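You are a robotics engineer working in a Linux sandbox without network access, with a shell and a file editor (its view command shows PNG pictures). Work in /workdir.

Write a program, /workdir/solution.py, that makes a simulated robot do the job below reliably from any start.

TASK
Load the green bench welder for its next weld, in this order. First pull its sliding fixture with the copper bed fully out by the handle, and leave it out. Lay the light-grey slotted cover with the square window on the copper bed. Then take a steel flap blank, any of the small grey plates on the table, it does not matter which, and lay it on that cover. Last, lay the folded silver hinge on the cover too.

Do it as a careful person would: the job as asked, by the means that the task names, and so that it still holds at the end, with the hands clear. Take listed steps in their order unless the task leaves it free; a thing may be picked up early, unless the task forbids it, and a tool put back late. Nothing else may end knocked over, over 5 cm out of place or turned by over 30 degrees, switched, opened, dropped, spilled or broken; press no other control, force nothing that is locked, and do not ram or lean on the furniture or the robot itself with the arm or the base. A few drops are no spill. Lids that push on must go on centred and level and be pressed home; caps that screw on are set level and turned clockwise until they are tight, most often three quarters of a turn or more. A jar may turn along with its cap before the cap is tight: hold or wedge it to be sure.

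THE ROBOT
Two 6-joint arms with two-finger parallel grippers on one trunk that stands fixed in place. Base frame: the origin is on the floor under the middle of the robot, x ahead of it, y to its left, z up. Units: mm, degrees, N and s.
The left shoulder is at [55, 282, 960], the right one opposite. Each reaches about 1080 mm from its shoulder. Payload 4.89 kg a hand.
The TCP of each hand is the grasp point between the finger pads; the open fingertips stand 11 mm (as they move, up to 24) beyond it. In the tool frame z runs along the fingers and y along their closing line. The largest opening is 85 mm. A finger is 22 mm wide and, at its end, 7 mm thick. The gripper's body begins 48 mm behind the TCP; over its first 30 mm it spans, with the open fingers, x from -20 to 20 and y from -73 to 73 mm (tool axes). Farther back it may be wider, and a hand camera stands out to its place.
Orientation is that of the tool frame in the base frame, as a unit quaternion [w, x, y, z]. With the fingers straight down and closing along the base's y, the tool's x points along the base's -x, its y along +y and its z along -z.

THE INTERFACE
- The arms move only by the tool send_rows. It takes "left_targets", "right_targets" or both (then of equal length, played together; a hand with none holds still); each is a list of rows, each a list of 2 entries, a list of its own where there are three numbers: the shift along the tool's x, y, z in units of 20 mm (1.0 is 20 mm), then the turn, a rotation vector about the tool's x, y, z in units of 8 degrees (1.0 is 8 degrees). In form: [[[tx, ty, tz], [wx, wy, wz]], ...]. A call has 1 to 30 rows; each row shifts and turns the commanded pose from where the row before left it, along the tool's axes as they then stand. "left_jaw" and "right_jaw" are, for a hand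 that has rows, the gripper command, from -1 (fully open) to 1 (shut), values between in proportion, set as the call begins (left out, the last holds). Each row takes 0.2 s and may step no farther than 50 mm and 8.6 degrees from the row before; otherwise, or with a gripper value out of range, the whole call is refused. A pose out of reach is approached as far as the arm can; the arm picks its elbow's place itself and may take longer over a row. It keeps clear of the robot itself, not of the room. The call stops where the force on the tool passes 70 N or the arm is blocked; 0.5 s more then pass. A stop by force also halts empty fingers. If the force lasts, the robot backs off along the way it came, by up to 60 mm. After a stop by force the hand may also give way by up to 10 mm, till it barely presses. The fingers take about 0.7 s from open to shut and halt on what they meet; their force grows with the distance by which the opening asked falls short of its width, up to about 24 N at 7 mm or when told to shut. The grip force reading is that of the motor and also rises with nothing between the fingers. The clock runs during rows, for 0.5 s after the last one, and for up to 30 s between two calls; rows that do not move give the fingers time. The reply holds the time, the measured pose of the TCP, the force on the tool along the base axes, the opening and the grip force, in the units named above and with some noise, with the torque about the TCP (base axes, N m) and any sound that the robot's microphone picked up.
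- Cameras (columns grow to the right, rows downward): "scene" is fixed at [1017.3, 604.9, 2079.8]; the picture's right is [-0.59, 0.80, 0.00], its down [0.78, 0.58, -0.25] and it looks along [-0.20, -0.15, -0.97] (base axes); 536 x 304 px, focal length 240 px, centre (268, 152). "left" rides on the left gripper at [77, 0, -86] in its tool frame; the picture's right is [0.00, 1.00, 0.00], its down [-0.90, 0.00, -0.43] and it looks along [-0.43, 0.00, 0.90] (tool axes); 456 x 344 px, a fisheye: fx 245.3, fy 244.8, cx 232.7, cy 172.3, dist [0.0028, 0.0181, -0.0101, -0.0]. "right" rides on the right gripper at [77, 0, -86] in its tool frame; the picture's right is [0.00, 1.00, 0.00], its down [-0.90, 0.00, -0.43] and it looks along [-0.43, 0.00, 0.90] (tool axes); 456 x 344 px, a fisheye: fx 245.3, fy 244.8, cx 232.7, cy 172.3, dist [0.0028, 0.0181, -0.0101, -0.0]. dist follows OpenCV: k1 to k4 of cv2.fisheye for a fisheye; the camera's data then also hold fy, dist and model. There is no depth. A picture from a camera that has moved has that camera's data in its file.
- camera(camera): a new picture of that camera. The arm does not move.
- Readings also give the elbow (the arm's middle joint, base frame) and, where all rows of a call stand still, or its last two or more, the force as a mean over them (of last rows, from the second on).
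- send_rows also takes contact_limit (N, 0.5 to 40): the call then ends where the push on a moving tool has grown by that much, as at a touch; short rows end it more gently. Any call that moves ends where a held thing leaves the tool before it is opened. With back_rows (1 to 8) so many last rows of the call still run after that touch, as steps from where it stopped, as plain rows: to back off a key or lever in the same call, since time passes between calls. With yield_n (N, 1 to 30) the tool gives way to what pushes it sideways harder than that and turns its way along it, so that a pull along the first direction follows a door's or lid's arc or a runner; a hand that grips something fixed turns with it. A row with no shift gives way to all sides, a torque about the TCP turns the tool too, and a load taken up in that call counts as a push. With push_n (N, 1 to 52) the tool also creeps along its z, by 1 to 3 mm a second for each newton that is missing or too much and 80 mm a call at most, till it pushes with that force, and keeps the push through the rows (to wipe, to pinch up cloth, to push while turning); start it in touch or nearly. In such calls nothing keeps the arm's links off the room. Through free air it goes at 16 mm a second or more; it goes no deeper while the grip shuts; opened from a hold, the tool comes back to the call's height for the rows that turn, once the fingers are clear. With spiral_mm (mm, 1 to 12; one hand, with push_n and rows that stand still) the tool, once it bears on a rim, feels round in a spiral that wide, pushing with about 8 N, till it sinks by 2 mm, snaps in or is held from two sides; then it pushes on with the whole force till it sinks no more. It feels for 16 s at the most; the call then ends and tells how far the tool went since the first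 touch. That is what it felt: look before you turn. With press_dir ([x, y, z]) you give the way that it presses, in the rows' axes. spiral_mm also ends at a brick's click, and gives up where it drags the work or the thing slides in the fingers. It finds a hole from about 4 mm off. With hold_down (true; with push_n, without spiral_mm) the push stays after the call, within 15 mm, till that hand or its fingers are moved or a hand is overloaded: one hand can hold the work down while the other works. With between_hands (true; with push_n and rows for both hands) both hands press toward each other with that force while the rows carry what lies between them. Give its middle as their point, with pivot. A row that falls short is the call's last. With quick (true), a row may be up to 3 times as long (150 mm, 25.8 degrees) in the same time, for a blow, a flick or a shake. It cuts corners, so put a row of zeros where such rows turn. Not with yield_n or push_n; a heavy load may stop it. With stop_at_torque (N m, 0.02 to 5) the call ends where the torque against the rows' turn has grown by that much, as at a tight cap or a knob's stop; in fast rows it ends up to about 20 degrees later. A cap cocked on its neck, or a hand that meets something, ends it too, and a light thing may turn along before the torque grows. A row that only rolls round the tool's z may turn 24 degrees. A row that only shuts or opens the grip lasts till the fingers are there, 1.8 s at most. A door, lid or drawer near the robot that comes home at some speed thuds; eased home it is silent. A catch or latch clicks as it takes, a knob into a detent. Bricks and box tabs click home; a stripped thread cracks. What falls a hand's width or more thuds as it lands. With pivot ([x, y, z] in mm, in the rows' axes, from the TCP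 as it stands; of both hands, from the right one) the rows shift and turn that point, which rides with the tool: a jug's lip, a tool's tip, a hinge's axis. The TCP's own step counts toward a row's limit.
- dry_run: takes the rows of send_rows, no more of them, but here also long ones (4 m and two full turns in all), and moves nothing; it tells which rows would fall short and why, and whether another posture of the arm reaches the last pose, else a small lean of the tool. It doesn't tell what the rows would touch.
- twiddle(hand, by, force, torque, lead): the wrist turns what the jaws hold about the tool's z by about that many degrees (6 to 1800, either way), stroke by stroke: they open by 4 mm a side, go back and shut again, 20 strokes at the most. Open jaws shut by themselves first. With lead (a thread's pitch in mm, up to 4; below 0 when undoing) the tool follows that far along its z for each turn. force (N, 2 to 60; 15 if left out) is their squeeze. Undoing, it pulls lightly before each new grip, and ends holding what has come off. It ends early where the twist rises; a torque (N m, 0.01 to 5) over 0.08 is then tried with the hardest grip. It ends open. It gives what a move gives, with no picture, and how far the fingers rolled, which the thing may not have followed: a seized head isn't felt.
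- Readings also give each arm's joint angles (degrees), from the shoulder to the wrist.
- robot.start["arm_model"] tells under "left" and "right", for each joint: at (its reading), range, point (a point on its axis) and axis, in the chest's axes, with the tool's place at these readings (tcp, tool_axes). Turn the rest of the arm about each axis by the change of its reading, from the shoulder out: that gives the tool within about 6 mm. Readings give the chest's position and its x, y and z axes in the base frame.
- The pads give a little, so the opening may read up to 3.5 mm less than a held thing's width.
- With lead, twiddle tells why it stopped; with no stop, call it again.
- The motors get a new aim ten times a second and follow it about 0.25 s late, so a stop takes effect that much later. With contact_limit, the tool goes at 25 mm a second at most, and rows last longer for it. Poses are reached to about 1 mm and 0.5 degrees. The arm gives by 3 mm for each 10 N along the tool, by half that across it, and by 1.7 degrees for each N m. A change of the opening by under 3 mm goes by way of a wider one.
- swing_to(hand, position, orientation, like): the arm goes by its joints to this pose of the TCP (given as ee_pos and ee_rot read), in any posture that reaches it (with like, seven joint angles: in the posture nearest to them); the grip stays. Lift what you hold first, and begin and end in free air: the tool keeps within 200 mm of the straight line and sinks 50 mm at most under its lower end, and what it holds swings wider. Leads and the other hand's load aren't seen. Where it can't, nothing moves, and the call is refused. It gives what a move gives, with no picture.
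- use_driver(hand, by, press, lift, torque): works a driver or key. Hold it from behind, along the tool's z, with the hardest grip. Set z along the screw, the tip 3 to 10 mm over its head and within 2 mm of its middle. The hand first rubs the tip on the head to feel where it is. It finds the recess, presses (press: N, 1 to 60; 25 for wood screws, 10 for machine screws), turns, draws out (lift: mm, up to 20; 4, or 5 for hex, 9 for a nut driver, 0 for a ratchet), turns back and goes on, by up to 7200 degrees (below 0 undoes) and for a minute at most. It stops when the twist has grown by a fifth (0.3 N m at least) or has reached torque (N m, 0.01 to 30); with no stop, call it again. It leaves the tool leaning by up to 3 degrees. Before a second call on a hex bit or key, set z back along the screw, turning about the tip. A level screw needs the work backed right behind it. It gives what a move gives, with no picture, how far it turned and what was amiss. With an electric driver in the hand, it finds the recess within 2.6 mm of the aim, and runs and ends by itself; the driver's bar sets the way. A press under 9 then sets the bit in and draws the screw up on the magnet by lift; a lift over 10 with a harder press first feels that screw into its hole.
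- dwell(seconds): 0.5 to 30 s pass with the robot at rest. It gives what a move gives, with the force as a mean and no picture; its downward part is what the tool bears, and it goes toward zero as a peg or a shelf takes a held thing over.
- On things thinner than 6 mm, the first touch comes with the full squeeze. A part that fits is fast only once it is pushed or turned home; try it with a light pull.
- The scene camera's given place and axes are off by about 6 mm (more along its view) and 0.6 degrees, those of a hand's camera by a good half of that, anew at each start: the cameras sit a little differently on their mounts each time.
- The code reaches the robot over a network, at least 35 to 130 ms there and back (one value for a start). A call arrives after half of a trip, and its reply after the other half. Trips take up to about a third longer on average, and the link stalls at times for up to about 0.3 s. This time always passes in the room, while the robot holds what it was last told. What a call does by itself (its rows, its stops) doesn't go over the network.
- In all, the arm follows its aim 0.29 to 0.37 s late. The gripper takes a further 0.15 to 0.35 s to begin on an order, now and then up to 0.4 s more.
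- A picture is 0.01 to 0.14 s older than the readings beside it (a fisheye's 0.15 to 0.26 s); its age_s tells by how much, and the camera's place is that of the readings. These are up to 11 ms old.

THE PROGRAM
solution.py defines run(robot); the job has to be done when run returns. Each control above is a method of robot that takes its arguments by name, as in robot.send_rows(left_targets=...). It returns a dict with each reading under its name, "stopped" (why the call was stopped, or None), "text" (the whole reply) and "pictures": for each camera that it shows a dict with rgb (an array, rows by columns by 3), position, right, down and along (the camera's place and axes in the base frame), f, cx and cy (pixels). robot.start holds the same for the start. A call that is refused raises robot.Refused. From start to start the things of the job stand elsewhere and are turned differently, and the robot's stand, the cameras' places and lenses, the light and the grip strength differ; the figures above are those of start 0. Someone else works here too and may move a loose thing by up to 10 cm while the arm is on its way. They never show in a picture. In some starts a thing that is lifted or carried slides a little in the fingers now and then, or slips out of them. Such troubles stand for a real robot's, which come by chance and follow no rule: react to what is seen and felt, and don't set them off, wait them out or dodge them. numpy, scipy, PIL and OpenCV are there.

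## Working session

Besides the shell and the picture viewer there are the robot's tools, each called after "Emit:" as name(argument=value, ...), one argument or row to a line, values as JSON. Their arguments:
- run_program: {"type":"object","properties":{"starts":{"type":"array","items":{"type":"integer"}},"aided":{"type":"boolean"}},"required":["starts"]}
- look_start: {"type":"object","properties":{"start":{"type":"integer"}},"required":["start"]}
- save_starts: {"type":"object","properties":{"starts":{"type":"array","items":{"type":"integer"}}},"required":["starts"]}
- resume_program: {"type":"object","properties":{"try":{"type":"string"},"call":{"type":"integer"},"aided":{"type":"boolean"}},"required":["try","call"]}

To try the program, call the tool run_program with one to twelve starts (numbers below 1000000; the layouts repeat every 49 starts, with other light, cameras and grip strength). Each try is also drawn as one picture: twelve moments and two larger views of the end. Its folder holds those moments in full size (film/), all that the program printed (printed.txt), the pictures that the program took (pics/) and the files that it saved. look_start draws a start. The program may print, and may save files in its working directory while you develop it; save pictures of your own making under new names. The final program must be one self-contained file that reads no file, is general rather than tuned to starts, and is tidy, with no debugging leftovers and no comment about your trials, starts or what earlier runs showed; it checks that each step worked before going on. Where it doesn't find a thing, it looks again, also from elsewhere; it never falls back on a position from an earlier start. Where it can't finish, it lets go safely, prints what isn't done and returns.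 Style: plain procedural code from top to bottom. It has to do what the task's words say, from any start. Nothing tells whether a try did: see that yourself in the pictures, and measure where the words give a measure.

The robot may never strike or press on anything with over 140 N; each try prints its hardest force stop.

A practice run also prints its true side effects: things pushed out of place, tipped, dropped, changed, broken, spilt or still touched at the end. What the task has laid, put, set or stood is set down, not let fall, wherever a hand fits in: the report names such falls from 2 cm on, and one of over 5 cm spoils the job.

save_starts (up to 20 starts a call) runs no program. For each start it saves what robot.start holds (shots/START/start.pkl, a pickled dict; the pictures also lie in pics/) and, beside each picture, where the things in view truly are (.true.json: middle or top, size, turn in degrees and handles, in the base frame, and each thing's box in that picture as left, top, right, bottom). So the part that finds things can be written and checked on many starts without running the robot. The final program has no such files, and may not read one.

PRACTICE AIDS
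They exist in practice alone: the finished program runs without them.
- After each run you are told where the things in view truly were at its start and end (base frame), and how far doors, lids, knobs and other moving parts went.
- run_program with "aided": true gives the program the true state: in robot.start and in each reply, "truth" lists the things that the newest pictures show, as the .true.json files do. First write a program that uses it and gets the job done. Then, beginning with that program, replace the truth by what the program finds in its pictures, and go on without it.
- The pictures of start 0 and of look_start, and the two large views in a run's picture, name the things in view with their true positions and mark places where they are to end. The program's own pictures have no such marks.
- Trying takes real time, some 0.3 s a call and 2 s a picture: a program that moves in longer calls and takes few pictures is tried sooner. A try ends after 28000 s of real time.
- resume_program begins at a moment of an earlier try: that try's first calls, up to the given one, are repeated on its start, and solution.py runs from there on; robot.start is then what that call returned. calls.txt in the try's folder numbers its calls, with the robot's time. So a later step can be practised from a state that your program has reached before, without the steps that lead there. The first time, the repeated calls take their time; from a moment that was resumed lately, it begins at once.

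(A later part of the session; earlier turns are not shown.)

```bash
cd /workdir && sed -n 760,1060p solution.py
```

```text
def see_in_hand(hand, name, grip):
    """The grip as it really is: the part may have shifted between the fingers, or sagged about their closing line."""
    pinch = apply(grip, [0, 0, fingertip(HELD[name])]) * [1, 1, 0]
    sags = [tipped(tool(hand) @ inv(grip), pinch, angle * grip[:3, 1]) for angle in range(-16, 17, 4)]
    pose = None
    if holding(hand, name):
        pose = measure(name, [picture(hand)], sags, LOOSE if name == 'cover' else PINCHED, least=0.2)
    if pose is None:
        raise Trouble('the %s is not in the fingers as it should be' % name)
    grip = inv(pose) @ tool(hand)
    state['held'] = hand, name, grip
    return grip


def take(hand, name, grip):
    """Grips the part and lifts it a little. Returns the true grip, or None if the part lies elsewhere than planned."""
    planned = where[name]
    for height, opening in ((70, 85), (20, OPENING[name])):
        travel(hand, where[name] @ raised(grip, height), opening)
        pose = measure(name, [picture(hand)], [where[name]])
        if pose is None:
            state['lost'].add(name)
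            raise Trouble('the %s is not where it was' % name)
        where[name] = pose
        if norm(pose[:3, 3] - planned[:3, 3]) > 8:
            return None
    settle(hand, pose @ raised(grip, 10))
    state['held'] = hand, name, grip
    touched = feel(hand, -18 * pose[:3, 2], 4)
    depth = grip[2, 3] - (inv(pose) @ tool(hand))[2, 3]
    if depth < -2.5:
        raise Trouble('the fingers did not get down beside the %s' % name)
    if touched and depth < 4.5 + BEARING[name]:
        follow(hand, [raised(tool(hand), -BEARING[name])] * 2)
    else:  # nothing lies under the fingertips, so they go to the level of the part's underside
        settle(hand, pose @ raised(grip, -1 - BEARING[name] / 2))
    send(hand, [STILL] * 4, SQUEEZE[name])
    if not holding(hand, name):
        raise Trouble('the fingers missed the %s' % name)
    grip = inv(pose) @ tool(hand)
    follow(hand, path(hand, tool(hand), raised(tool(hand), 16 + BEARING[name]), 4))
    return see_in_hand(hand, name, grip)


def overhung(name, pose):
    """Whether the part is over or under something that stands higher than its lowest point."""
    underside = footprint(name, pose)
    return any(gap(underside, box).min() < 8 and box[0][2, 3] > underside[:, 2].min() for box in obstacles(name))


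def carry(hand, name, grip, goal):
    """Carries the part to above its goal, only as high as it has to go, and onto the fixture from the front."""
    stops = [tool(hand)]
    while overhung(name, stops[-1] @ inv(grip)):
        stops.append(frame(-15 * where['fixture'][:3, 0]) @ stops[-1])
    drawn_out, route = stops[1:], stops[-1:]
    if goal[2, 3] > state['table'] + 20 > (route[0] @ inv(grip))[2, 3] - 20:
        entry = frame(apply(where['fixture'], [*ENTRY[name], 0]), turn('z', yaw_of(goal)))
        route += path(hand, route[0], entry @ grip, 25)
    route += path(hand, route[-1], goal @ grip, 20)
    for index, pose in enumerate(route):
        underside = footprint(name, pose @ inv(grip))
        tops = [box[0][2, 3] - max(0, gap(underside, box).min() - 20) for box in obstacles(name)]
        route[index] = raised(pose, max(state['table'] + 10, *tops) + CLEARANCE[name] - underside[:, 2].min())
    follow(hand, drawn_out + path(hand, stops[-1], route[0], 10) + route[1:])


def line_up(hand, name, grip, goal):
    """Brings the part to just over its goal, by sight; returns the grip as last seen."""
    for _ in range(4):
        grip = see_in_hand(hand, name, grip)
        error = inv(raised(goal, HOVER[name])) @ tool(hand) @ inv(grip)
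        if norm(error[:3, 3]) < 1.5 and abs(yaw_of(error)) < (0.5 if name == 'cover' else 2):
            break
        settle(hand, raised(goal @ grip, HOVER[name]))
    return grip


def lower(hand, name):
    if not feel(hand, [0, 0, -18], 3):
        raise Trouble('the %s did not come to rest' % name)


def draw_against_blocks(hand, direction):
    """Draws the cover from beside its place until it touches the blocks; with no touch, it goes back to its place."""
    if not feel(hand, 7 * direction, 4):
        follow(hand, [frame(-4.5 * direction) @ tool(hand)])


def seat_cover(hand, grip, goal):
    """Sets one near corner of the cover down inside the nest, and finds the end block and the near blocks by touch."""
    inward, leftward = where['fixture'][:3, 0], where['fixture'][:3, 1]
    corner = [SIZE['cover'][0] / 2, SIZE['cover'][1] / 2, 0]
    grip = line_up(hand, 'cover', grip, frame(2.5 * (inward + leftward)) @ tipped(goal, corner, [-2, 0, 0]))
    lower(hand, 'cover')
    draw_against_blocks(hand, -leftward)
    follow(hand, path(hand, tool(hand), raised(tipped(tool(hand) @ inv(grip), corner, [2, 0, 0]) @ grip, 1.5), 2))
    lower(hand, 'cover')
    draw_against_blocks(hand, -inward)


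def let_go():
    hand, name, grip = state['held']
    where[name] = tool(hand) @ inv(grip)
    send(hand, [STILL] * 3, OPENING[name] + 2)
    state['held'] = None
    follow(hand, path(hand, tool(hand), raised(tool(hand), 30), 10))


def put_down():
    """After a trouble: sets down whatever is still held, right where the hand is, and counts that part as lost."""
    if state['held']:
        hand, name, _ = state['held']
        state['lost'].add(name)
        if holding(hand, name):
            feel(hand, [0, 0, state['table'] - tool(hand)[2, 3]], 4)
        else:
            play(hand, path(hand, tool(hand), raised(tool(hand), 10), 5))
        let_go()


def move_part(name, hand, grip, goal):
    """Takes the part to the goal; returns False if the move has to be planned anew."""
    grip = take(hand, name, grip)
    if grip is None:
        return False
    carry(hand, name, grip, goal)
    if name == 'cover' and goal[2, 3] > state['table'] + 20:
        seat_cover(hand, grip, goal)
    else:
        line_up(hand, name, grip, goal)
        lower(hand, name)
    let_go()
    return True


def drag(name, spot):
    """Slides a part that no grip fits toward a free spot, or sideways if it leans, with the fingertips on top of it."""
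    shift = (spot - where[name])[:3, 3] * [1, 1, 0]
    across_slope = np.cross(where[name][:3, 2], [0, 0, 1])
    if norm(across_slope) > 0.1:
        shift = across_slope * np.copysign(80 / norm(across_slope), across_slope @ shift)
    shift *= min(1, 80 / norm(shift))
    x, y, z = np.subtract(SIZE[name], [20, 20, 0]) * [0.5, 0.5, 1]
    points = apply(where[name], [[x, 0, z], [-x, 0, z], [0, y, z], [0, -y, z]])
    presses = [fingers_at(point, attitude(*angles), 0) for point in points[np.argsort(-points @ shift)]
               for angles in ((0, 20), (0, 35), (90, 0, -20), (90, 0, -35))]
    ways = [(hand, press) for press in presses for hand in ('right', 'left') if workable(hand, name, press, 0)]
    if not ways:
        state['lost'].add(name)
        raise Trouble('no hand can get at the %s' % name)
    hand, press = ways[0]
    travel(hand, raised(press, 20), 0)
    state['lost'].add(name)
    if feel(hand, [0, 0, -35], 4):
        pressed = raised(tool(hand), -4)
        play(hand, path(hand, pressed, frame(shift) @ pressed, 8))
        where[name] = frame(shift / 2) @ where[name]
    follow(hand, path(hand, tool(hand), raised(tool(hand), 30), 10))


def set_aside(name):
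    """Moves the part to a free spot on the table."""
    spots = free_spots(name)
    if not spots:
        raise Trouble('there is no free spot for the %s' % name)
    way = plan(name, ['right', 'left'], spots, False)
    if way is None:
        drag(name, spots[0])
    elif move_part(name, *way):
        where[name] = levelled(where[name], state['table'])


# ---------------------------------------------------------------- the steps of the job

def in_the_way(name):
    return near_fixture(name, fixture_out(), 22) and not rides(name)


def clear_the_way():
    """Moves parts that the fixture would cover when it comes out."""
    for name in SIZE:
        if name in state['lost']:
            seek(name)
        if in_the_way(name):
            set_aside(name)
    return not any(in_the_way(name) for name in SIZE)


def pull_fixture():
    """Pulls the fixture out by its handle until it stops; returns whether it is seen to be out."""
    start = where['fixture']
    grasp = start @ frame(HANDLE, attitude(90, 0, -35)) @ frame([0, 0, -13])
    travel('right', grasp @ frame([0, 0, -45]), 28)
    settle('right', grasp @ frame([0, 0, -30]))
    at_stop = False
    if not play('right', path('right', tool('right'), grasp, 4), contact_limit=10):
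        send('right', [STILL] * 3, 0)
        if 5 < reading('right', 'grip_width') < 14:
            at_stop = feel('right', -(STROKE + 15) * start[:3, 0], 12)
            note_fixture(start @ frame([-norm(tool('right')[:2, 3] - grasp[:2, 3]), 0, 0]))
    send('right', [STILL] * 3, 28)
    follow('right', path('right', tool('right'), tool('right') @ frame([0, 0, -45]), 15))
    state['in order'] = view_fixture()
    measure_fixture(state['in order'])
    return at_stop and fixture_is_out()


def fixture_is_out():
    return apply(inv(where['welder']), where['fixture'][:3, 3])[0] < 2 - STROKE


def lies_right(name):
    """Whether the cover is down in its nest, or a small part flat on the cover and clear of the other."""
    points = footprint(name, where[name])
    if name == 'cover':
        return (np.abs(apply(inv(where['fixture']), points)).max(0) < [56, 114, 2.5]).all()
    if name == 'hinge' and gap(points, part_box('flap')).min() == 0:
        return False
    top = where['cover'] @ frame([0, 0, SIZE['cover'][2]])
    return lies_right('cover') and (np.abs(apply(inv(top), points)).max(0) < [55, 112, 3]).all()


def check(name, pics):
    """Measures a part where it was laid; returns whether it lies right."""
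    if name == 'cover':
        pose = measure(name, pics, [levelled(where[name], where['fixture'][2, 3])], LOOSE)
    else:
        pose = measure(name, pics, [levelled(where[name], where['cover'][2, 3] + SIZE['cover'][2])])
    if pose is None:
        state['lost'].add(name)
        return False
    where[name] = pose
    if not lies_right(name):
        return False
    where[name] = levelled(pose, pose[2, 3])
    return True


def load(name):
    """One go at laying the part on the fixture; returns whether it is seen to lie there, with the fixture still out."""
    if name in state['lost']:
        seek(name)
    if not lies_right(name):
        if not (fixture_is_out() or (clear_the_way() and pull_fixture())):
            return False
        way = plan(name, ['right'], goals_on_fixture(name), True)
        if way is None:
            set_aside(name)
        if way is None or not move_part(name, *way):
            return False
    pics = view_fixture()
    measure_fixture(pics)
    if not check(name, pics):
        return False
    state['in order'] = pics
    return fixture_is_out() or pull_fixture()


def clear_hands():
    for hand in SIDE:
        park(hand)
    return True


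def persist(step, *arguments):
    """Repeats a step until it reports success; returns whether it did."""
    for _ in range(12):
        try:
            put_down()
            if step(*arguments):
                return True
        except (Trouble, state['robot'].Refused) as trouble:
            print('Trying again:', trouble)
    return False


def run(robot):
    state.update({'robot': robot, 'reply': robot.start, 'chest': np.array(robot.start['chest position']),
                  'table': 750.0, 'correction': {hand: np.eye(4) for hand in SIDE},
                  'held': None, 'lost': set(), 'in order': []})
    where.clear()
    steps = [('find the welder', find_everything),
             ('clear the way of the fixture', clear_the_way),
             ('pull the fixture out', pull_fixture),
             ('lay the cover on the copper bed', load, 'cover'),
             ('lay a flap blank on the cover', load, 'flap'),
             ('lay the hinge on the cover', load, 'hinge'),
             ('confirm that the flap blank still lies on the cover', load, 'flap')]
    while steps and persist(*steps[0][1:]):
        steps.pop(0)
    persist(clear_hands)
    print('Not done: ' + '; '.join(step[0] for step in steps) if steps else 'The welder is loaded.')
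```

Emit:
run_program(
  starts=[35,36,37,38,39,40,41,42,43,44,45,46],
  aided=false,
)

```text
start 35: the program ran to its end; ended at 314 s after 160 calls; force stops 0; side effects: none; picture: runs/029_start35/film.png
truly, at the start (base frame, mm): welding shuttle middle [1057.0, -40.0, 778.0], slid to 0.0 (shut 0.0, open 105.0); slotted vent cover middle [790.0, 354.0, 754.0], turned -45.0 degrees; welding nest top [1060.0, -40.0, 786.0], turned -90.0 degrees; steel flap blank middle [720.0, -220.0, 751.0], turned 0.0 degrees; butt hinge middle [809.0, 120.0, 753.0], turned 2.0 degrees; steel flap blank middle [1066.0, 919.0, 756.0], turned -64.0 degrees; steel flap blank middle [1165.0, 865.0, 758.0], turned -33.0 degrees; steel flap blank middle [1123.0, 757.0, 760.0], turned -71.0 degrees; steel flap blank middle [1141.0, 776.0, 761.0], turned -66.0 degrees; steel flap blank middle [1142.0, 691.0, 757.0], turned -112.0 degrees; steel flap blank middle [1146.0, 697.0, 757.0], turned -106.0 degrees; steel flap blank middle [1154.0, 714.0, 759.0], turned -107.0 degrees; steel flap blank middle [1162.0, 730.0, 759.0], turned -90.0 degrees; steel flap blank middle [1173.0, 743.0, 758.0], turned -90.0 degrees; steel flap blank middle [1180.0, 758.0, 758.0], turned -109.0 degrees; steel flap blank middle [1180.0, 772.0, 759.0], turned -109.0 degrees
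truly, at the end (base frame, mm): welding shuttle middle [952.0, -40.0, 778.0], slid to 105.0 (shut 0.0, open 105.0); slotted vent cover middle [954.0, -41.0, 790.0], turned 180.0 degrees; welding nest top [955.0, -40.0, 786.0], turned -90.0 degrees; steel flap blank middle [967.0, -58.0, 795.0], turned 0.0 degrees; butt hinge middle [914.0, -57.0, 797.0], turned 0.0 degrees; steel flap blank middle [1066.0, 919.0, 756.0], turned -64.0 degrees; steel flap blank middle [1165.0, 865.0, 758.0], turned -33.0 degrees; steel flap blank middle [1123.0, 757.0, 760.0], turned -71.0 degrees; steel flap blank middle [1141.0, 776.0, 761.0], turned -66.0 degrees; steel flap blank middle [1142.0, 691.0, 757.0], turned -112.0 degrees; steel flap blank middle [1146.0, 697.0, 757.0], turned -106.0 degrees; steel flap blank middle [1154.0, 714.0, 759.0], turned -107.0 degrees; steel flap blank middle [1162.0, 730.0, 759.0], turned -90.0 degrees; steel flap blank middle [1173.0, 743.0, 758.0], turned -90.0 degrees; steel flap blank middle [1180.0, 758.0, 758.0], turned -109.0 degrees; steel flap blank middle [1180.0, 772.0, 759.0], turned -109.0 degrees
truly, parts that move: welding shuttle slides from 0 (shut) to 105 (open) mm: 0 at the start, 0 to 105 on the way, 105 at the end
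The welder is loaded.

start 36: the program ran to its end; ended at 318 s after 162 calls; force stops 0; side effects: none; picture: runs/029_start36/film.png
truly, at the start (base frame, mm): welding shuttle middle [1057.0, 10.0, 778.0], slid to 0.0 (shut 0.0, open 105.0); slotted vent cover middle [809.0, 317.0, 754.0], turned 35.0 degrees; welding nest top [1060.0, 10.0, 786.0], turned -90.0 degrees; steel flap blank middle [720.0, -170.0, 751.0], turned 0.0 degrees; butt hinge middle [755.0, -31.0, 753.0], turned -82.0 degrees; steel flap blank middle [1002.0, 934.0, 755.0], turned -73.0 degrees; steel flap blank middle [1035.0, 953.0, 755.0], turned -57.0 degrees; steel flap blank middle [1066.0, 969.0, 756.0], turned -64.0 degrees; steel flap blank middle [1165.0, 915.0, 758.0], turned -33.0 degrees; steel flap blank middle [1123.0, 807.0, 760.0], turned -71.0 degrees; steel flap blank middle [1142.0, 826.0, 761.0], turned -66.0 degrees; steel flap blank middle [1142.0, 741.0, 757.0], turned -112.0 degrees; steel flap blank middle [1146.0, 747.0, 757.0], turned -106.0 degrees; steel flap blank middle [1154.0, 764.0, 759.0], turned -107.0 degrees; steel flap blank middle [1162.0, 780.0, 759.0], turned -90.0 degrees; steel flap blank middle [1173.0, 793.0, 758.0], turned -90.0 degrees
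truly, at the end (base frame, mm): welding shuttle middle [952.0, 10.0, 778.0], slid to 105.0 (shut 0.0, open 105.0); slotted vent cover middle [954.0, 9.0, 790.0], turned 180.0 degrees; welding nest top [955.0, 10.0, 786.0], turned -90.0 degrees; steel flap blank middle [967.0, -7.0, 795.0], turned 1.0 degrees; butt hinge middle [921.0, -8.0, 797.0], turned 2.0 degrees; steel flap blank middle [1165.0, 915.0, 758.0], turned -33.0 degrees; steel flap blank middle [1142.0, 826.0, 761.0], turned -66.0 degrees; steel flap blank middle [1146.0, 747.0, 757.0], turned -106.0 degrees; steel flap blank middle [1154.0, 764.0, 759.0], turned -107.0 degrees; steel flap blank middle [1162.0, 780.0, 759.0], turned -90.0 degrees; steel flap blank middle [1173.0, 793.0, 758.0], turned -90.0 degrees; steel flap blank middle [1180.0, 808.0, 758.0], turned -109.0 degrees; steel flap blank middle [1180.0, 822.0, 759.0], turned -109.0 degrees; steel flap blank middle [1191.0, 835.0, 759.0], turned -115.0 degrees; steel flap blank middle [1196.0, 841.0, 759.0], turned -112.0 degrees; steel flap blank middle [1005.0, 744.0, 758.0], turned -44.0 degrees
truly, parts that move: welding shuttle slides from 0 (shut) to 105 (open) mm: 0 at the start, 0 to 105 on the way, 105 at the end
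The welder is loaded.

start 37: the program ran to its end; ended at 335 s after 182 calls; force stops 0; side effects: none; picture: runs/029_start37/film.png
truly, at the start (base frame, mm): welding shuttle middle [1107.0, -40.0, 778.0], slid to 0.0 (shut 0.0, open 105.0); slotted vent cover middle [812.0, 300.0, 754.0], turned 118.0 degrees; welding nest top [1110.0, -40.0, 786.0], turned -90.0 degrees; steel flap blank middle [770.0, -220.0, 751.0], turned 0.0 degrees; butt hinge middle [750.0, 99.0, 753.0], turned 53.0 degrees; steel flap blank middle [1116.0, 919.0, 756.0], turned -64.0 degrees; steel flap blank middle [1215.0, 865.0, 758.0], turned -33.0 degrees; steel flap blank middle [1173.0, 757.0, 760.0], turned -71.0 degrees; steel flap blank middle [1191.0, 776.0, 761.0], turned -66.0 degrees; steel flap blank middle [1192.0, 691.0, 757.0], turned -112.0 degrees; steel flap blank middle [1196.0, 697.0, 757.0], turned -106.0 degrees; steel flap blank middle [1204.0, 714.0, 759.0], turned -107.0 degrees; steel flap blank middle [1212.0, 729.0, 759.0], turned -90.0 degrees; steel flap blank middle [1223.0, 743.0, 758.0], turned -90.0 degrees; steel flap blank middle [1230.0, 758.0, 758.0], turned -109.0 degrees; steel flap blank middle [1230.0, 772.0, 759.0], turned -109.0 degrees
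truly, at the end (base frame, mm): welding shuttle middle [1002.0, -40.0, 778.0], slid to 104.9 (shut 0.0, open 105.0); slotted vent cover middle [1006.0, -39.0, 790.0], turned -180.0 degrees; welding nest top [1005.0, -40.0, 786.0], turned -90.0 degrees; steel flap blank middle [1019.0, -81.0, 795.0], turned 1.0 degrees; steel flap blank middle [1215.0, 865.0, 758.0], turned -33.0 degrees; steel flap blank middle [1191.0, 776.0, 761.0], turned -66.0 degrees; steel flap blank middle [1192.0, 691.0, 757.0], turned -112.0 degrees; steel flap blank middle [1196.0, 697.0, 757.0], turned -106.0 degrees; steel flap blank middle [1204.0, 714.0, 759.0], turned -107.0 degrees; steel flap blank middle [1212.0, 729.0, 759.0], turned -90.0 degrees; steel flap blank middle [1223.0, 743.0, 758.0], turned -90.0 degrees; steel flap blank middle [1230.0, 758.0, 758.0], turned -109.0 degrees; steel flap blank middle [1230.0, 772.0, 759.0], turned -109.0 degrees; steel flap blank middle [1241.0, 785.0, 759.0], turned -115.0 degrees; steel flap blank middle [1246.0, 791.0, 759.0], turned -112.0 degrees; steel flap blank middle [1115.0, 717.0, 765.0], turned -43.0 degrees
truly, parts that move: welding shuttle slides from 0 (shut) to 105 (open) mm: 0 at the start, 0 to 105 on the way, 104.9 at the end
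The welder is loaded.

start 38: the program ran to its end; ended at 536 s after 354 calls; force stops 0; side effects: none; picture: runs/029_start38/film.png
truly, at the start (base frame, mm): welding shuttle middle [1007.0, -90.0, 778.0], slid to 0.0 (shut 0.0, open 105.0); slotted vent cover middle [791.0, 52.0, 754.0], turned 151.0 degrees; welding nest top [1010.0, -90.0, 786.0], turned -90.0 degrees; steel flap blank middle [670.0, -270.0, 751.0], turned 0.0 degrees; butt hinge middle [650.0, 42.0, 753.0], turned 49.0 degrees; steel flap blank middle [952.0, 834.0, 755.0], turned -73.0 degrees; steel flap blank middle [1016.0, 869.0, 756.0], turned -64.0 degrees; steel flap blank middle [1115.0, 815.0, 758.0], turned -33.0 degrees; steel flap blank middle [1073.0, 707.0, 760.0], turned -71.0 degrees; steel flap blank middle [1091.0, 726.0, 761.0], turned -66.0 degrees; steel flap blank middle [1092.0, 641.0, 757.0], turned -112.0 degrees; steel flap blank middle [1096.0, 647.0, 757.0], turned -106.0 degrees; steel flap blank middle [1104.0, 664.0, 759.0], turned -107.0 degrees; steel flap blank middle [1112.0, 680.0, 759.0], turned -90.0 degrees; steel flap blank middle [1123.0, 693.0, 758.0], turned -90.0 degrees; steel flap blank middle [1130.0, 708.0, 758.0], turned -109.0 degrees
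truly, at the end (base frame, mm): welding shuttle middle [902.0, -90.0, 778.0], slid to 105.0 (shut 0.0, open 105.0); slotted vent cover middle [904.0, -92.0, 790.0], turned 180.0 degrees; welding nest top [905.0, -90.0, 786.0], turned -90.0 degrees; steel flap blank middle [903.0, -116.0, 795.0], turned 1.0 degrees; butt hinge middle [658.0, 30.0, 753.0], turned 1.0 degrees; steel flap blank middle [1115.0, 815.0, 758.0], turned -33.0 degrees; steel flap blank middle [1091.0, 726.0, 761.0], turned -66.0 degrees; steel flap blank middle [1096.0, 647.0, 757.0], turned -106.0 degrees; steel flap blank middle [1104.0, 664.0, 759.0], turned -107.0 degrees; steel flap blank middle [1112.0, 680.0, 759.0], turned -90.0 degrees; steel flap blank middle [1123.0, 693.0, 758.0], turned -90.0 degrees; steel flap blank middle [1130.0, 708.0, 758.0], turned -109.0 degrees; steel flap blank middle [1130.0, 722.0, 759.0], turned -109.0 degrees; steel flap blank middle [1141.0, 735.0, 759.0], turned -115.0 degrees; steel flap blank middle [1146.0, 741.0, 759.0], turned -112.0 degrees; steel flap blank middle [955.0, 644.0, 758.0], turned -44.0 degrees
truly, parts that move: welding shuttle slides from 0 (shut) to 105 (open) mm: 0 at the start, 0 to 105 on the way, 105 at the end
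Trying again: stopped in row 17 (right hand): the held thing left the tool; the commanded pose is now the measured one
Not done: lay the hinge on the cover; confirm that the flap blank still lies on the cover

start 39: the program ran to its end; ended at 326 s after 174 calls; force stops 0; side effects: none; picture: runs/029_start39/film.png
truly, at the start (base frame, mm): welding shuttle middle [1057.0, -40.0, 778.0], slid to 0.0 (shut 0.0, open 105.0); slotted vent cover middle [673.0, 421.0, 754.0], turned -49.0 degrees; welding nest top [1060.0, -40.0, 786.0], turned -90.0 degrees; steel flap blank middle [720.0, -220.0, 751.0], turned 0.0 degrees; butt hinge middle [682.0, 224.0, 753.0], turned 119.0 degrees; steel flap blank middle [1165.0, 865.0, 758.0], turned -33.0 degrees; steel flap blank middle [1123.0, 757.0, 760.0], turned -71.0 degrees; steel flap blank middle [1141.0, 776.0, 761.0], turned -66.0 degrees; steel flap blank middle [1142.0, 691.0, 757.0], turned -112.0 degrees; steel flap blank middle [1146.0, 697.0, 757.0], turned -106.0 degrees; steel flap blank middle [1154.0, 714.0, 759.0], turned -107.0 degrees; steel flap blank middle [1162.0, 730.0, 759.0], turned -90.0 degrees; steel flap blank middle [1173.0, 743.0, 758.0], turned -90.0 degrees; steel flap blank middle [1180.0, 758.0, 758.0], turned -109.0 degrees; steel flap blank middle [1180.0, 772.0, 759.0], turned -109.0 degrees; steel flap blank middle [1191.0, 785.0, 759.0], turned -115.0 degrees
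truly, at the end (base frame, mm): welding shuttle middle [952.0, -40.0, 778.0], slid to 105.0 (shut 0.0, open 105.0); slotted vent cover middle [954.0, -41.0, 790.0], turned -180.0 degrees; welding nest top [955.0, -40.0, 786.0], turned -90.0 degrees; steel flap blank middle [967.0, -56.0, 795.0], turned 1.0 degrees; butt hinge middle [916.0, -58.0, 797.0], turned 1.0 degrees; steel flap blank middle [1165.0, 865.0, 758.0], turned -33.0 degrees; steel flap blank middle [1123.0, 757.0, 760.0], turned -71.0 degrees; steel flap blank middle [1141.0, 776.0, 761.0], turned -66.0 degrees; steel flap blank middle [1146.0, 697.0, 757.0], turned -106.0 degrees; steel flap blank middle [1154.0, 714.0, 759.0], turned -107.0 degrees; steel flap blank middle [1162.0, 730.0, 759.0], turned -90.0 degrees; steel flap blank middle [1173.0, 743.0, 758.0], turned -90.0 degrees; steel flap blank middle [1180.0, 758.0, 758.0], turned -109.0 degrees; steel flap blank middle [1180.0, 772.0, 759.0], turned -109.0 degrees; steel flap blank middle [1191.0, 785.0, 759.0], turned -115.0 degrees; steel flap blank middle [1196.0, 791.0, 759.0], turned -112.0 degrees
truly, parts that move: welding shuttle slides from 0 (shut) to 105 (open) mm: 0 at the start, 0 to 105 on the way, 105 at the end
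The welder is loaded.

start 40: the program ran to its end; ended at 304 s after 169 calls; force stops 0; side effects: none; picture: runs/029_start40/film.png
truly, at the start (base frame, mm): welding shuttle middle [1107.0, -40.0, 778.0], slid to 0.0 (shut 0.0, open 105.0); slotted vent cover middle [889.0, 357.0, 754.0], turned 56.0 degrees; welding nest top [1110.0, -40.0, 786.0], turned -90.0 degrees; steel flap blank middle [770.0, -220.0, 751.0], turned 0.0 degrees; butt hinge middle [652.0, 100.0, 753.0], turned 9.0 degrees; steel flap blank middle [1215.0, 865.0, 758.0], turned -33.0 degrees; steel flap blank middle [1173.0, 757.0, 760.0], turned -71.0 degrees; steel flap blank middle [1191.0, 776.0, 761.0], turned -66.0 degrees; steel flap blank middle [1192.0, 691.0, 757.0], turned -112.0 degrees; steel flap blank middle [1196.0, 697.0, 757.0], turned -106.0 degrees; steel flap blank middle [1204.0, 714.0, 759.0], turned -107.0 degrees; steel flap blank middle [1212.0, 729.0, 759.0], turned -90.0 degrees; steel flap blank middle [1223.0, 743.0, 758.0], turned -90.0 degrees; steel flap blank middle [1230.0, 758.0, 758.0], turned -109.0 degrees; steel flap blank middle [1230.0, 772.0, 759.0], turned -109.0 degrees; steel flap blank middle [1241.0, 785.0, 759.0], turned -115.0 degrees
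truly, at the end (base frame, mm): welding shuttle middle [1002.0, -40.0, 778.0], slid to 105.0 (shut 0.0, open 105.0); slotted vent cover middle [1004.0, -41.0, 790.0], turned -180.0 degrees; welding nest top [1005.0, -40.0, 786.0], turned -90.0 degrees; steel flap blank middle [1022.0, -88.0, 795.0], turned 1.0 degrees; butt hinge middle [971.0, -58.0, 797.0], turned 1.0 degrees; steel flap blank middle [1215.0, 865.0, 758.0], turned -33.0 degrees; steel flap blank middle [1191.0, 776.0, 761.0], turned -66.0 degrees; steel flap blank middle [1196.0, 697.0, 757.0], turned -106.0 degrees; steel flap blank middle [1204.0, 714.0, 759.0], turned -107.0 degrees; steel flap blank middle [1212.0, 729.0, 759.0], turned -90.0 degrees; steel flap blank middle [1223.0, 743.0, 758.0], turned -90.0 degrees; steel flap blank middle [1230.0, 758.0, 758.0], turned -109.0 degrees; steel flap blank middle [1230.0, 772.0, 759.0], turned -109.0 degrees; steel flap blank middle [1246.0, 791.0, 759.0], turned -112.0 degrees; steel flap blank middle [1115.0, 717.0, 765.0], turned -43.0 degrees; steel flap blank middle [1052.0, 888.0, 761.0], turned -44.0 degrees
truly, parts that move: welding shuttle slides from 0 (shut) to 105 (open) mm: 0 at the start, 0 to 105 on the way, 105 at the end
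The welder is loaded.

start 41: the program ran to its end; ended at 305 s after 163 calls; force stops 0; side effects: none; picture: runs/029_start41/film.png
truly, at the start (base frame, mm): welding shuttle middle [1107.0, -40.0, 778.0], slid to 0.0 (shut 0.0, open 105.0); slotted vent cover middle [809.0, 377.0, 754.0], turned -178.0 degrees; welding nest top [1110.0, -40.0, 786.0], turned -90.0 degrees; steel flap blank middle [770.0, -220.0, 751.0], turned 0.0 degrees; butt hinge middle [686.0, -157.0, 753.0], turned -126.0 degrees; steel flap blank middle [1052.0, 884.0, 755.0], turned -73.0 degrees; steel flap blank middle [1085.0, 903.0, 755.0], turned -57.0 degrees; steel flap blank middle [1116.0, 919.0, 756.0], turned -64.0 degrees; steel flap blank middle [1215.0, 865.0, 758.0], turned -33.0 degrees; steel flap blank middle [1173.0, 757.0, 760.0], turned -71.0 degrees; steel flap blank middle [1191.0, 776.0, 761.0], turned -66.0 degrees; steel flap blank middle [1192.0, 691.0, 757.0], turned -112.0 degrees; steel flap blank middle [1196.0, 697.0, 757.0], turned -106.0 degrees; steel flap blank middle [1204.0, 714.0, 759.0], turned -107.0 degrees; steel flap blank middle [1212.0, 729.0, 759.0], turned -90.0 degrees; steel flap blank middle [1223.0, 743.0, 758.0], turned -90.0 degrees
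truly, at the end (base frame, mm): welding shuttle middle [1002.0, -40.0, 778.0], slid to 105.0 (shut 0.0, open 105.0); slotted vent cover middle [1004.0, -42.0, 790.0], turned 180.0 degrees; welding nest top [1005.0, -40.0, 786.0], turned -90.0 degrees; steel flap blank middle [1019.0, -85.0, 795.0], turned 1.0 degrees; steel flap blank middle [1215.0, 865.0, 758.0], turned -33.0 degrees; steel flap blank middle [1173.0, 757.0, 760.0], turned -71.0 degrees; steel flap blank middle [1191.0, 776.0, 761.0], turned -66.0 degrees; steel flap blank middle [1192.0, 691.0, 757.0], turned -112.0 degrees; steel flap blank middle [1196.0, 697.0, 757.0], turned -106.0 degrees; steel flap blank middle [1204.0, 714.0, 759.0], turned -107.0 degrees; steel flap blank middle [1212.0, 729.0, 759.0], turned -90.0 degrees; steel flap blank middle [1223.0, 743.0, 758.0], turned -90.0 degrees; steel flap blank middle [1230.0, 758.0, 758.0], turned -109.0 degrees; steel flap blank middle [1230.0, 772.0, 759.0], turned -109.0 degrees; steel flap blank middle [1241.0, 785.0, 759.0], turned -115.0 degrees; steel flap blank middle [1246.0, 791.0, 759.0], turned -112.0 degrees
truly, parts that move: welding shuttle slides from 0 (shut) to 105 (open) mm: 0 at the start, 0 to 105 on the way, 105 at the end
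The welder is loaded.

start 42: the program ran to its end; ended at 296 s after 161 calls; force stops 0; side effects: none; picture: runs/029_start42/film.png
truly, at the start (base frame, mm): welding shuttle middle [1007.0, -40.0, 778.0], slid to 0.0 (shut 0.0, open 105.0); slotted vent cover middle [772.0, 41.0, 754.0], turned 175.0 degrees; welding nest top [1010.0, -40.0, 786.0], turned -90.0 degrees; steel flap blank middle [670.0, -220.0, 751.0], turned 0.0 degrees; butt hinge middle [581.0, 107.0, 753.0], turned 147.0 degrees; steel flap blank middle [952.0, 884.0, 755.0], turned -73.0 degrees; steel flap blank middle [985.0, 903.0, 755.0], turned -57.0 degrees; steel flap blank middle [1016.0, 919.0, 756.0], turned -64.0 degrees; steel flap blank middle [1115.0, 865.0, 758.0], turned -33.0 degrees; steel flap blank middle [1073.0, 757.0, 760.0], turned -71.0 degrees; steel flap blank middle [1091.0, 776.0, 761.0], turned -66.0 degrees; steel flap blank middle [1092.0, 691.0, 757.0], turned -112.0 degrees; steel flap blank middle [1096.0, 697.0, 757.0], turned -106.0 degrees; steel flap blank middle [1104.0, 714.0, 759.0], turned -107.0 degrees; steel flap blank middle [1112.0, 730.0, 759.0], turned -90.0 degrees; steel flap blank middle [1123.0, 743.0, 758.0], turned -90.0 degrees
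truly, at the end (base frame, mm): welding shuttle middle [902.0, -40.0, 778.0], slid to 105.0 (shut 0.0, open 105.0); slotted vent cover middle [904.0, -41.0, 790.0], turned 180.0 degrees; welding nest top [905.0, -40.0, 786.0], turned -90.0 degrees; steel flap blank middle [918.0, -57.0, 795.0], turned 1.0 degrees; butt hinge middle [870.0, -58.0, 797.0], turned 0.0 degrees; steel flap blank middle [1115.0, 865.0, 758.0], turned -33.0 degrees; steel flap blank middle [1073.0, 757.0, 760.0], turned -71.0 degrees; steel flap blank middle [1091.0, 776.0, 761.0], turned -66.0 degrees; steel flap blank middle [1092.0, 691.0, 757.0], turned -112.0 degrees; steel flap blank middle [1096.0, 697.0, 757.0], turned -106.0 degrees; steel flap blank middle [1104.0, 714.0, 759.0], turned -107.0 degrees; steel flap blank middle [1112.0, 730.0, 759.0], turned -90.0 degrees; steel flap blank middle [1123.0, 743.0, 758.0], turned -90.0 degrees; steel flap blank middle [1130.0, 758.0, 758.0], turned -109.0 degrees; steel flap blank middle [1130.0, 772.0, 759.0], turned -109.0 degrees; steel flap blank middle [1141.0, 785.0, 759.0], turned -115.0 degrees
truly, parts that move: welding shuttle slides from 0 (shut) to 105 (open) mm: 0 at the start, 0 to 105 on the way, 105 at the end
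The welder is loaded.

start 43: the program ran to its end; ended at 331 s after 168 calls; force stops 0; side effects: none; picture: runs/029_start43/film.png
truly, at the start (base frame, mm): welding shuttle middle [1107.0, 10.0, 778.0], slid to 0.0 (shut 0.0, open 105.0); slotted vent cover middle [806.0, 345.0, 754.0], turned -18.0 degrees; welding nest top [1110.0, 10.0, 786.0], turned -90.0 degrees; steel flap blank middle [770.0, -170.0, 751.0], turned 0.0 degrees; butt hinge middle [698.0, 159.0, 753.0], turned -25.0 degrees; steel flap blank middle [1052.0, 934.0, 755.0], turned -73.0 degrees; steel flap blank middle [1116.0, 969.0, 756.0], turned -64.0 degrees; steel flap blank middle [1215.0, 915.0, 758.0], turned -33.0 degrees; steel flap blank middle [1192.0, 826.0, 761.0], turned -66.0 degrees; steel flap blank middle [1196.0, 747.0, 757.0], turned -106.0 degrees; steel flap blank middle [1204.0, 764.0, 759.0], turned -107.0 degrees; steel flap blank middle [1212.0, 779.0, 759.0], turned -90.0 degrees; steel flap blank middle [1223.0, 793.0, 758.0], turned -90.0 degrees; steel flap blank middle [1230.0, 808.0, 758.0], turned -109.0 degrees; steel flap blank middle [1230.0, 822.0, 759.0], turned -109.0 degrees; steel flap blank middle [1246.0, 841.0, 759.0], turned -112.0 degrees
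truly, at the end (base frame, mm): welding shuttle middle [1002.0, 10.0, 778.0], slid to 105.0 (shut 0.0, open 105.0); slotted vent cover middle [1004.0, 8.0, 790.0], turned 180.0 degrees; welding nest top [1005.0, 10.0, 786.0], turned -90.0 degrees; steel flap blank middle [1019.0, -47.0, 795.0], turned 0.0 degrees; butt hinge middle [972.0, -8.0, 797.0], turned 0.0 degrees; steel flap blank middle [1215.0, 915.0, 758.0], turned -33.0 degrees; steel flap blank middle [1192.0, 826.0, 761.0], turned -66.0 degrees; steel flap blank middle [1192.0, 741.0, 757.0], turned -112.0 degrees; steel flap blank middle [1196.0, 747.0, 757.0], turned -106.0 degrees; steel flap blank middle [1204.0, 764.0, 759.0], turned -107.0 degrees; steel flap blank middle [1212.0, 779.0, 759.0], turned -90.0 degrees; steel flap blank middle [1223.0, 793.0, 758.0], turned -90.0 degrees; steel flap blank middle [1230.0, 808.0, 758.0], turned -109.0 degrees; steel flap blank middle [1230.0, 822.0, 759.0], turned -109.0 degrees; steel flap blank middle [1241.0, 835.0, 759.0], turned -115.0 degrees; steel flap blank middle [1246.0, 841.0, 759.0], turned -112.0 degrees
truly, parts that move: welding shuttle slides from 0 (shut) to 105 (open) mm: 0 at the start, 0 to 105 on the way, 105 at the end
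The welder is loaded.

start 44: the program ran to its end; ended at 311 s after 165 calls; force stops 0; side effects: none; picture: runs/029_start44/film.png
truly, at the start (base frame, mm): welding shuttle middle [1107.0, 10.0, 778.0], slid to 0.0 (shut 0.0, open 105.0); slotted vent cover middle [723.0, 497.0, 754.0], turned 4.0 degrees; welding nest top [1110.0, 10.0, 786.0], turned -90.0 degrees; steel flap blank middle [770.0, -170.0, 751.0], turned 0.0 degrees; butt hinge middle [783.0, -17.0, 753.0], turned -73.0 degrees; steel flap blank middle [1215.0, 915.0, 758.0], turned -33.0 degrees; steel flap blank middle [1173.0, 807.0, 760.0], turned -71.0 degrees; steel flap blank middle [1191.0, 826.0, 761.0], turned -66.0 degrees; steel flap blank middle [1192.0, 741.0, 757.0], turned -112.0 degrees; steel flap blank middle [1196.0, 747.0, 757.0], turned -106.0 degrees; steel flap blank middle [1204.0, 764.0, 759.0], turned -107.0 degrees; steel flap blank middle [1212.0, 780.0, 759.0], turned -90.0 degrees; steel flap blank middle [1223.0, 793.0, 758.0], turned -90.0 degrees; steel flap blank middle [1230.0, 808.0, 758.0], turned -109.0 degrees; steel flap blank middle [1230.0, 822.0, 759.0], turned -109.0 degrees; steel flap blank middle [1241.0, 835.0, 759.0], turned -115.0 degrees
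truly, at the end (base frame, mm): welding shuttle middle [1002.0, 10.0, 778.0], slid to 105.0 (shut 0.0, open 105.0); slotted vent cover middle [1004.0, 11.0, 790.0], turned 180.0 degrees; welding nest top [1005.0, 10.0, 786.0], turned -90.0 degrees; steel flap blank middle [1017.0, -45.0, 795.0], turned 0.0 degrees; steel flap blank middle [1215.0, 915.0, 758.0], turned -33.0 degrees; steel flap blank middle [1173.0, 807.0, 760.0], turned -71.0 degrees; steel flap blank middle [1191.0, 826.0, 761.0], turned -66.0 degrees; steel flap blank middle [1192.0, 741.0, 757.0], turned -112.0 degrees; steel flap blank middle [1196.0, 747.0, 757.0], turned -106.0 degrees; steel flap blank middle [1204.0, 764.0, 759.0], turned -107.0 degrees; steel flap blank middle [1212.0, 780.0, 759.0], turned -90.0 degrees; steel flap blank middle [1223.0, 793.0, 758.0], turned -90.0 degrees; steel flap blank middle [1230.0, 808.0, 758.0], turned -109.0 degrees; steel flap blank middle [1230.0, 822.0, 759.0], turned -109.0 degrees; steel flap blank middle [1241.0, 835.0, 759.0], turned -115.0 degrees; steel flap blank middle [1246.0, 841.0, 759.0], turned -112.0 degrees
truly, parts that move: welding shuttle slides from 0 (shut) to 105 (open) mm: 0 at the start, 0 to 105 on the way, 105 at the end
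The welder is loaded.

start 45: the program ran to its end; ended at 309 s after 159 calls; force stops 0; side effects: none; picture: runs/029_start45/film.png
truly, at the start (base frame, mm): welding shuttle middle [1057.0, -90.0, 778.0], slid to 0.0 (shut 0.0, open 105.0); slotted vent cover middle [807.0, 412.0, 754.0], turned -123.0 degrees; welding nest top [1060.0, -90.0, 786.0], turned -90.0 degrees; steel flap blank middle [720.0, -270.0, 751.0], turned 0.0 degrees; butt hinge middle [640.0, 92.0, 753.0], turned 156.0 degrees; steel flap blank middle [1165.0, 815.0, 758.0], turned -33.0 degrees; steel flap blank middle [1123.0, 707.0, 760.0], turned -71.0 degrees; steel flap blank middle [1141.0, 726.0, 761.0], turned -66.0 degrees; steel flap blank middle [1142.0, 641.0, 757.0], turned -112.0 degrees; steel flap blank middle [1146.0, 647.0, 757.0], turned -106.0 degrees; steel flap blank middle [1154.0, 664.0, 759.0], turned -107.0 degrees; steel flap blank middle [1162.0, 680.0, 759.0], turned -90.0 degrees; steel flap blank middle [1173.0, 693.0, 758.0], turned -90.0 degrees; steel flap blank middle [1180.0, 708.0, 758.0], turned -109.0 degrees; steel flap blank middle [1180.0, 722.0, 759.0], turned -109.0 degrees; steel flap blank middle [1191.0, 735.0, 759.0], turned -115.0 degrees
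truly, at the end (base frame, mm): welding shuttle middle [952.0, -90.0, 778.0], slid to 105.0 (shut 0.0, open 105.0); slotted vent cover middle [954.0, -92.0, 790.0], turned -180.0 degrees; welding nest top [955.0, -90.0, 786.0], turned -90.0 degrees; steel flap blank middle [969.0, -108.0, 795.0], turned 1.0 degrees; steel flap blank middle [1165.0, 815.0, 758.0], turned -33.0 degrees; steel flap blank middle [1123.0, 707.0, 760.0], turned -71.0 degrees; steel flap blank middle [1141.0, 726.0, 761.0], turned -66.0 degrees; steel flap blank middle [1142.0, 641.0, 757.0], turned -112.0 degrees; steel flap blank middle [1146.0, 647.0, 757.0], turned -106.0 degrees; steel flap blank middle [1154.0, 664.0, 759.0], turned -107.0 degrees; steel flap blank middle [1162.0, 680.0, 759.0], turned -90.0 degrees; steel flap blank middle [1173.0, 693.0, 758.0], turned -90.0 degrees; steel flap blank middle [1180.0, 708.0, 758.0], turned -109.0 degrees; steel flap blank middle [1180.0, 722.0, 759.0], turned -109.0 degrees; steel flap blank middle [1191.0, 735.0, 759.0], turned -115.0 degrees; steel flap blank middle [1196.0, 741.0, 759.0], turned -112.0 degrees
truly, parts that move: welding shuttle slides from 0 (shut) to 105 (open) mm: 0 at the start, 0 to 105 on the way, 105 at the end
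The welder is loaded.

start 46: the program ran to its end; ended at 297 s after 156 calls; force stops 0; side effects: none; picture: runs/029_start46/film.png
truly, at the start (base frame, mm): welding shuttle middle [1057.0, -40.0, 778.0], slid to 0.0 (shut 0.0, open 105.0); slotted vent cover middle [690.0, 390.0, 754.0], turned 126.0 degrees; welding nest top [1060.0, -40.0, 786.0], turned -90.0 degrees; steel flap blank middle [720.0, -220.0, 751.0], turned 0.0 degrees; butt hinge middle [712.0, 18.0, 753.0], turned 88.0 degrees; steel flap blank middle [1002.0, 884.0, 755.0], turned -73.0 degrees; steel flap blank middle [1035.0, 903.0, 755.0], turned -57.0 degrees; steel flap blank middle [1066.0, 919.0, 756.0], turned -64.0 degrees; steel flap blank middle [1148.0, 861.0, 758.0], turned -19.0 degrees; steel flap blank middle [1165.0, 865.0, 758.0], turned -33.0 degrees; steel flap blank middle [1123.0, 757.0, 760.0], turned -71.0 degrees; steel flap blank middle [1141.0, 776.0, 761.0], turned -66.0 degrees; steel flap blank middle [1142.0, 691.0, 757.0], turned -112.0 degrees; steel flap blank middle [1146.0, 697.0, 757.0], turned -106.0 degrees; steel flap blank middle [1154.0, 714.0, 759.0], turned -107.0 degrees; steel flap blank middle [1162.0, 730.0, 759.0], turned -90.0 degrees
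truly, at the end (base frame, mm): welding shuttle middle [952.0, -40.0, 778.0], slid to 105.0 (shut 0.0, open 105.0); slotted vent cover middle [954.0, -41.0, 790.0], turned -180.0 degrees; welding nest top [955.0, -40.0, 786.0], turned -90.0 degrees; steel flap blank middle [966.0, -57.0, 795.0], turned 1.0 degrees; steel flap blank middle [1148.0, 861.0, 758.0], turned -19.0 degrees; steel flap blank middle [1165.0, 865.0, 758.0], turned -33.0 degrees; steel flap blank middle [1123.0, 757.0, 760.0], turned -71.0 degrees; steel flap blank middle [1141.0, 776.0, 761.0], turned -66.0 degrees; steel flap blank middle [1142.0, 691.0, 757.0], turned -112.0 degrees; steel flap blank middle [1146.0, 697.0, 757.0], turned -106.0 degrees; steel flap blank middle [1154.0, 714.0, 759.0], turned -107.0 degrees; steel flap blank middle [1162.0, 730.0, 759.0], turned -90.0 degrees; steel flap blank middle [1173.0, 743.0, 758.0], turned -90.0 degrees; steel flap blank middle [1180.0, 758.0, 758.0], turned -109.0 degrees; steel flap blank middle [1180.0, 772.0, 759.0], turned -109.0 degrees; steel flap blank middle [1191.0, 785.0, 759.0], turned -115.0 degrees
truly, parts that move: welding shuttle slides from 0 (shut) to 105 (open) mm: 0 at the start, 0 to 105 on the way, 105 at the end
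The welder is loaded.
```

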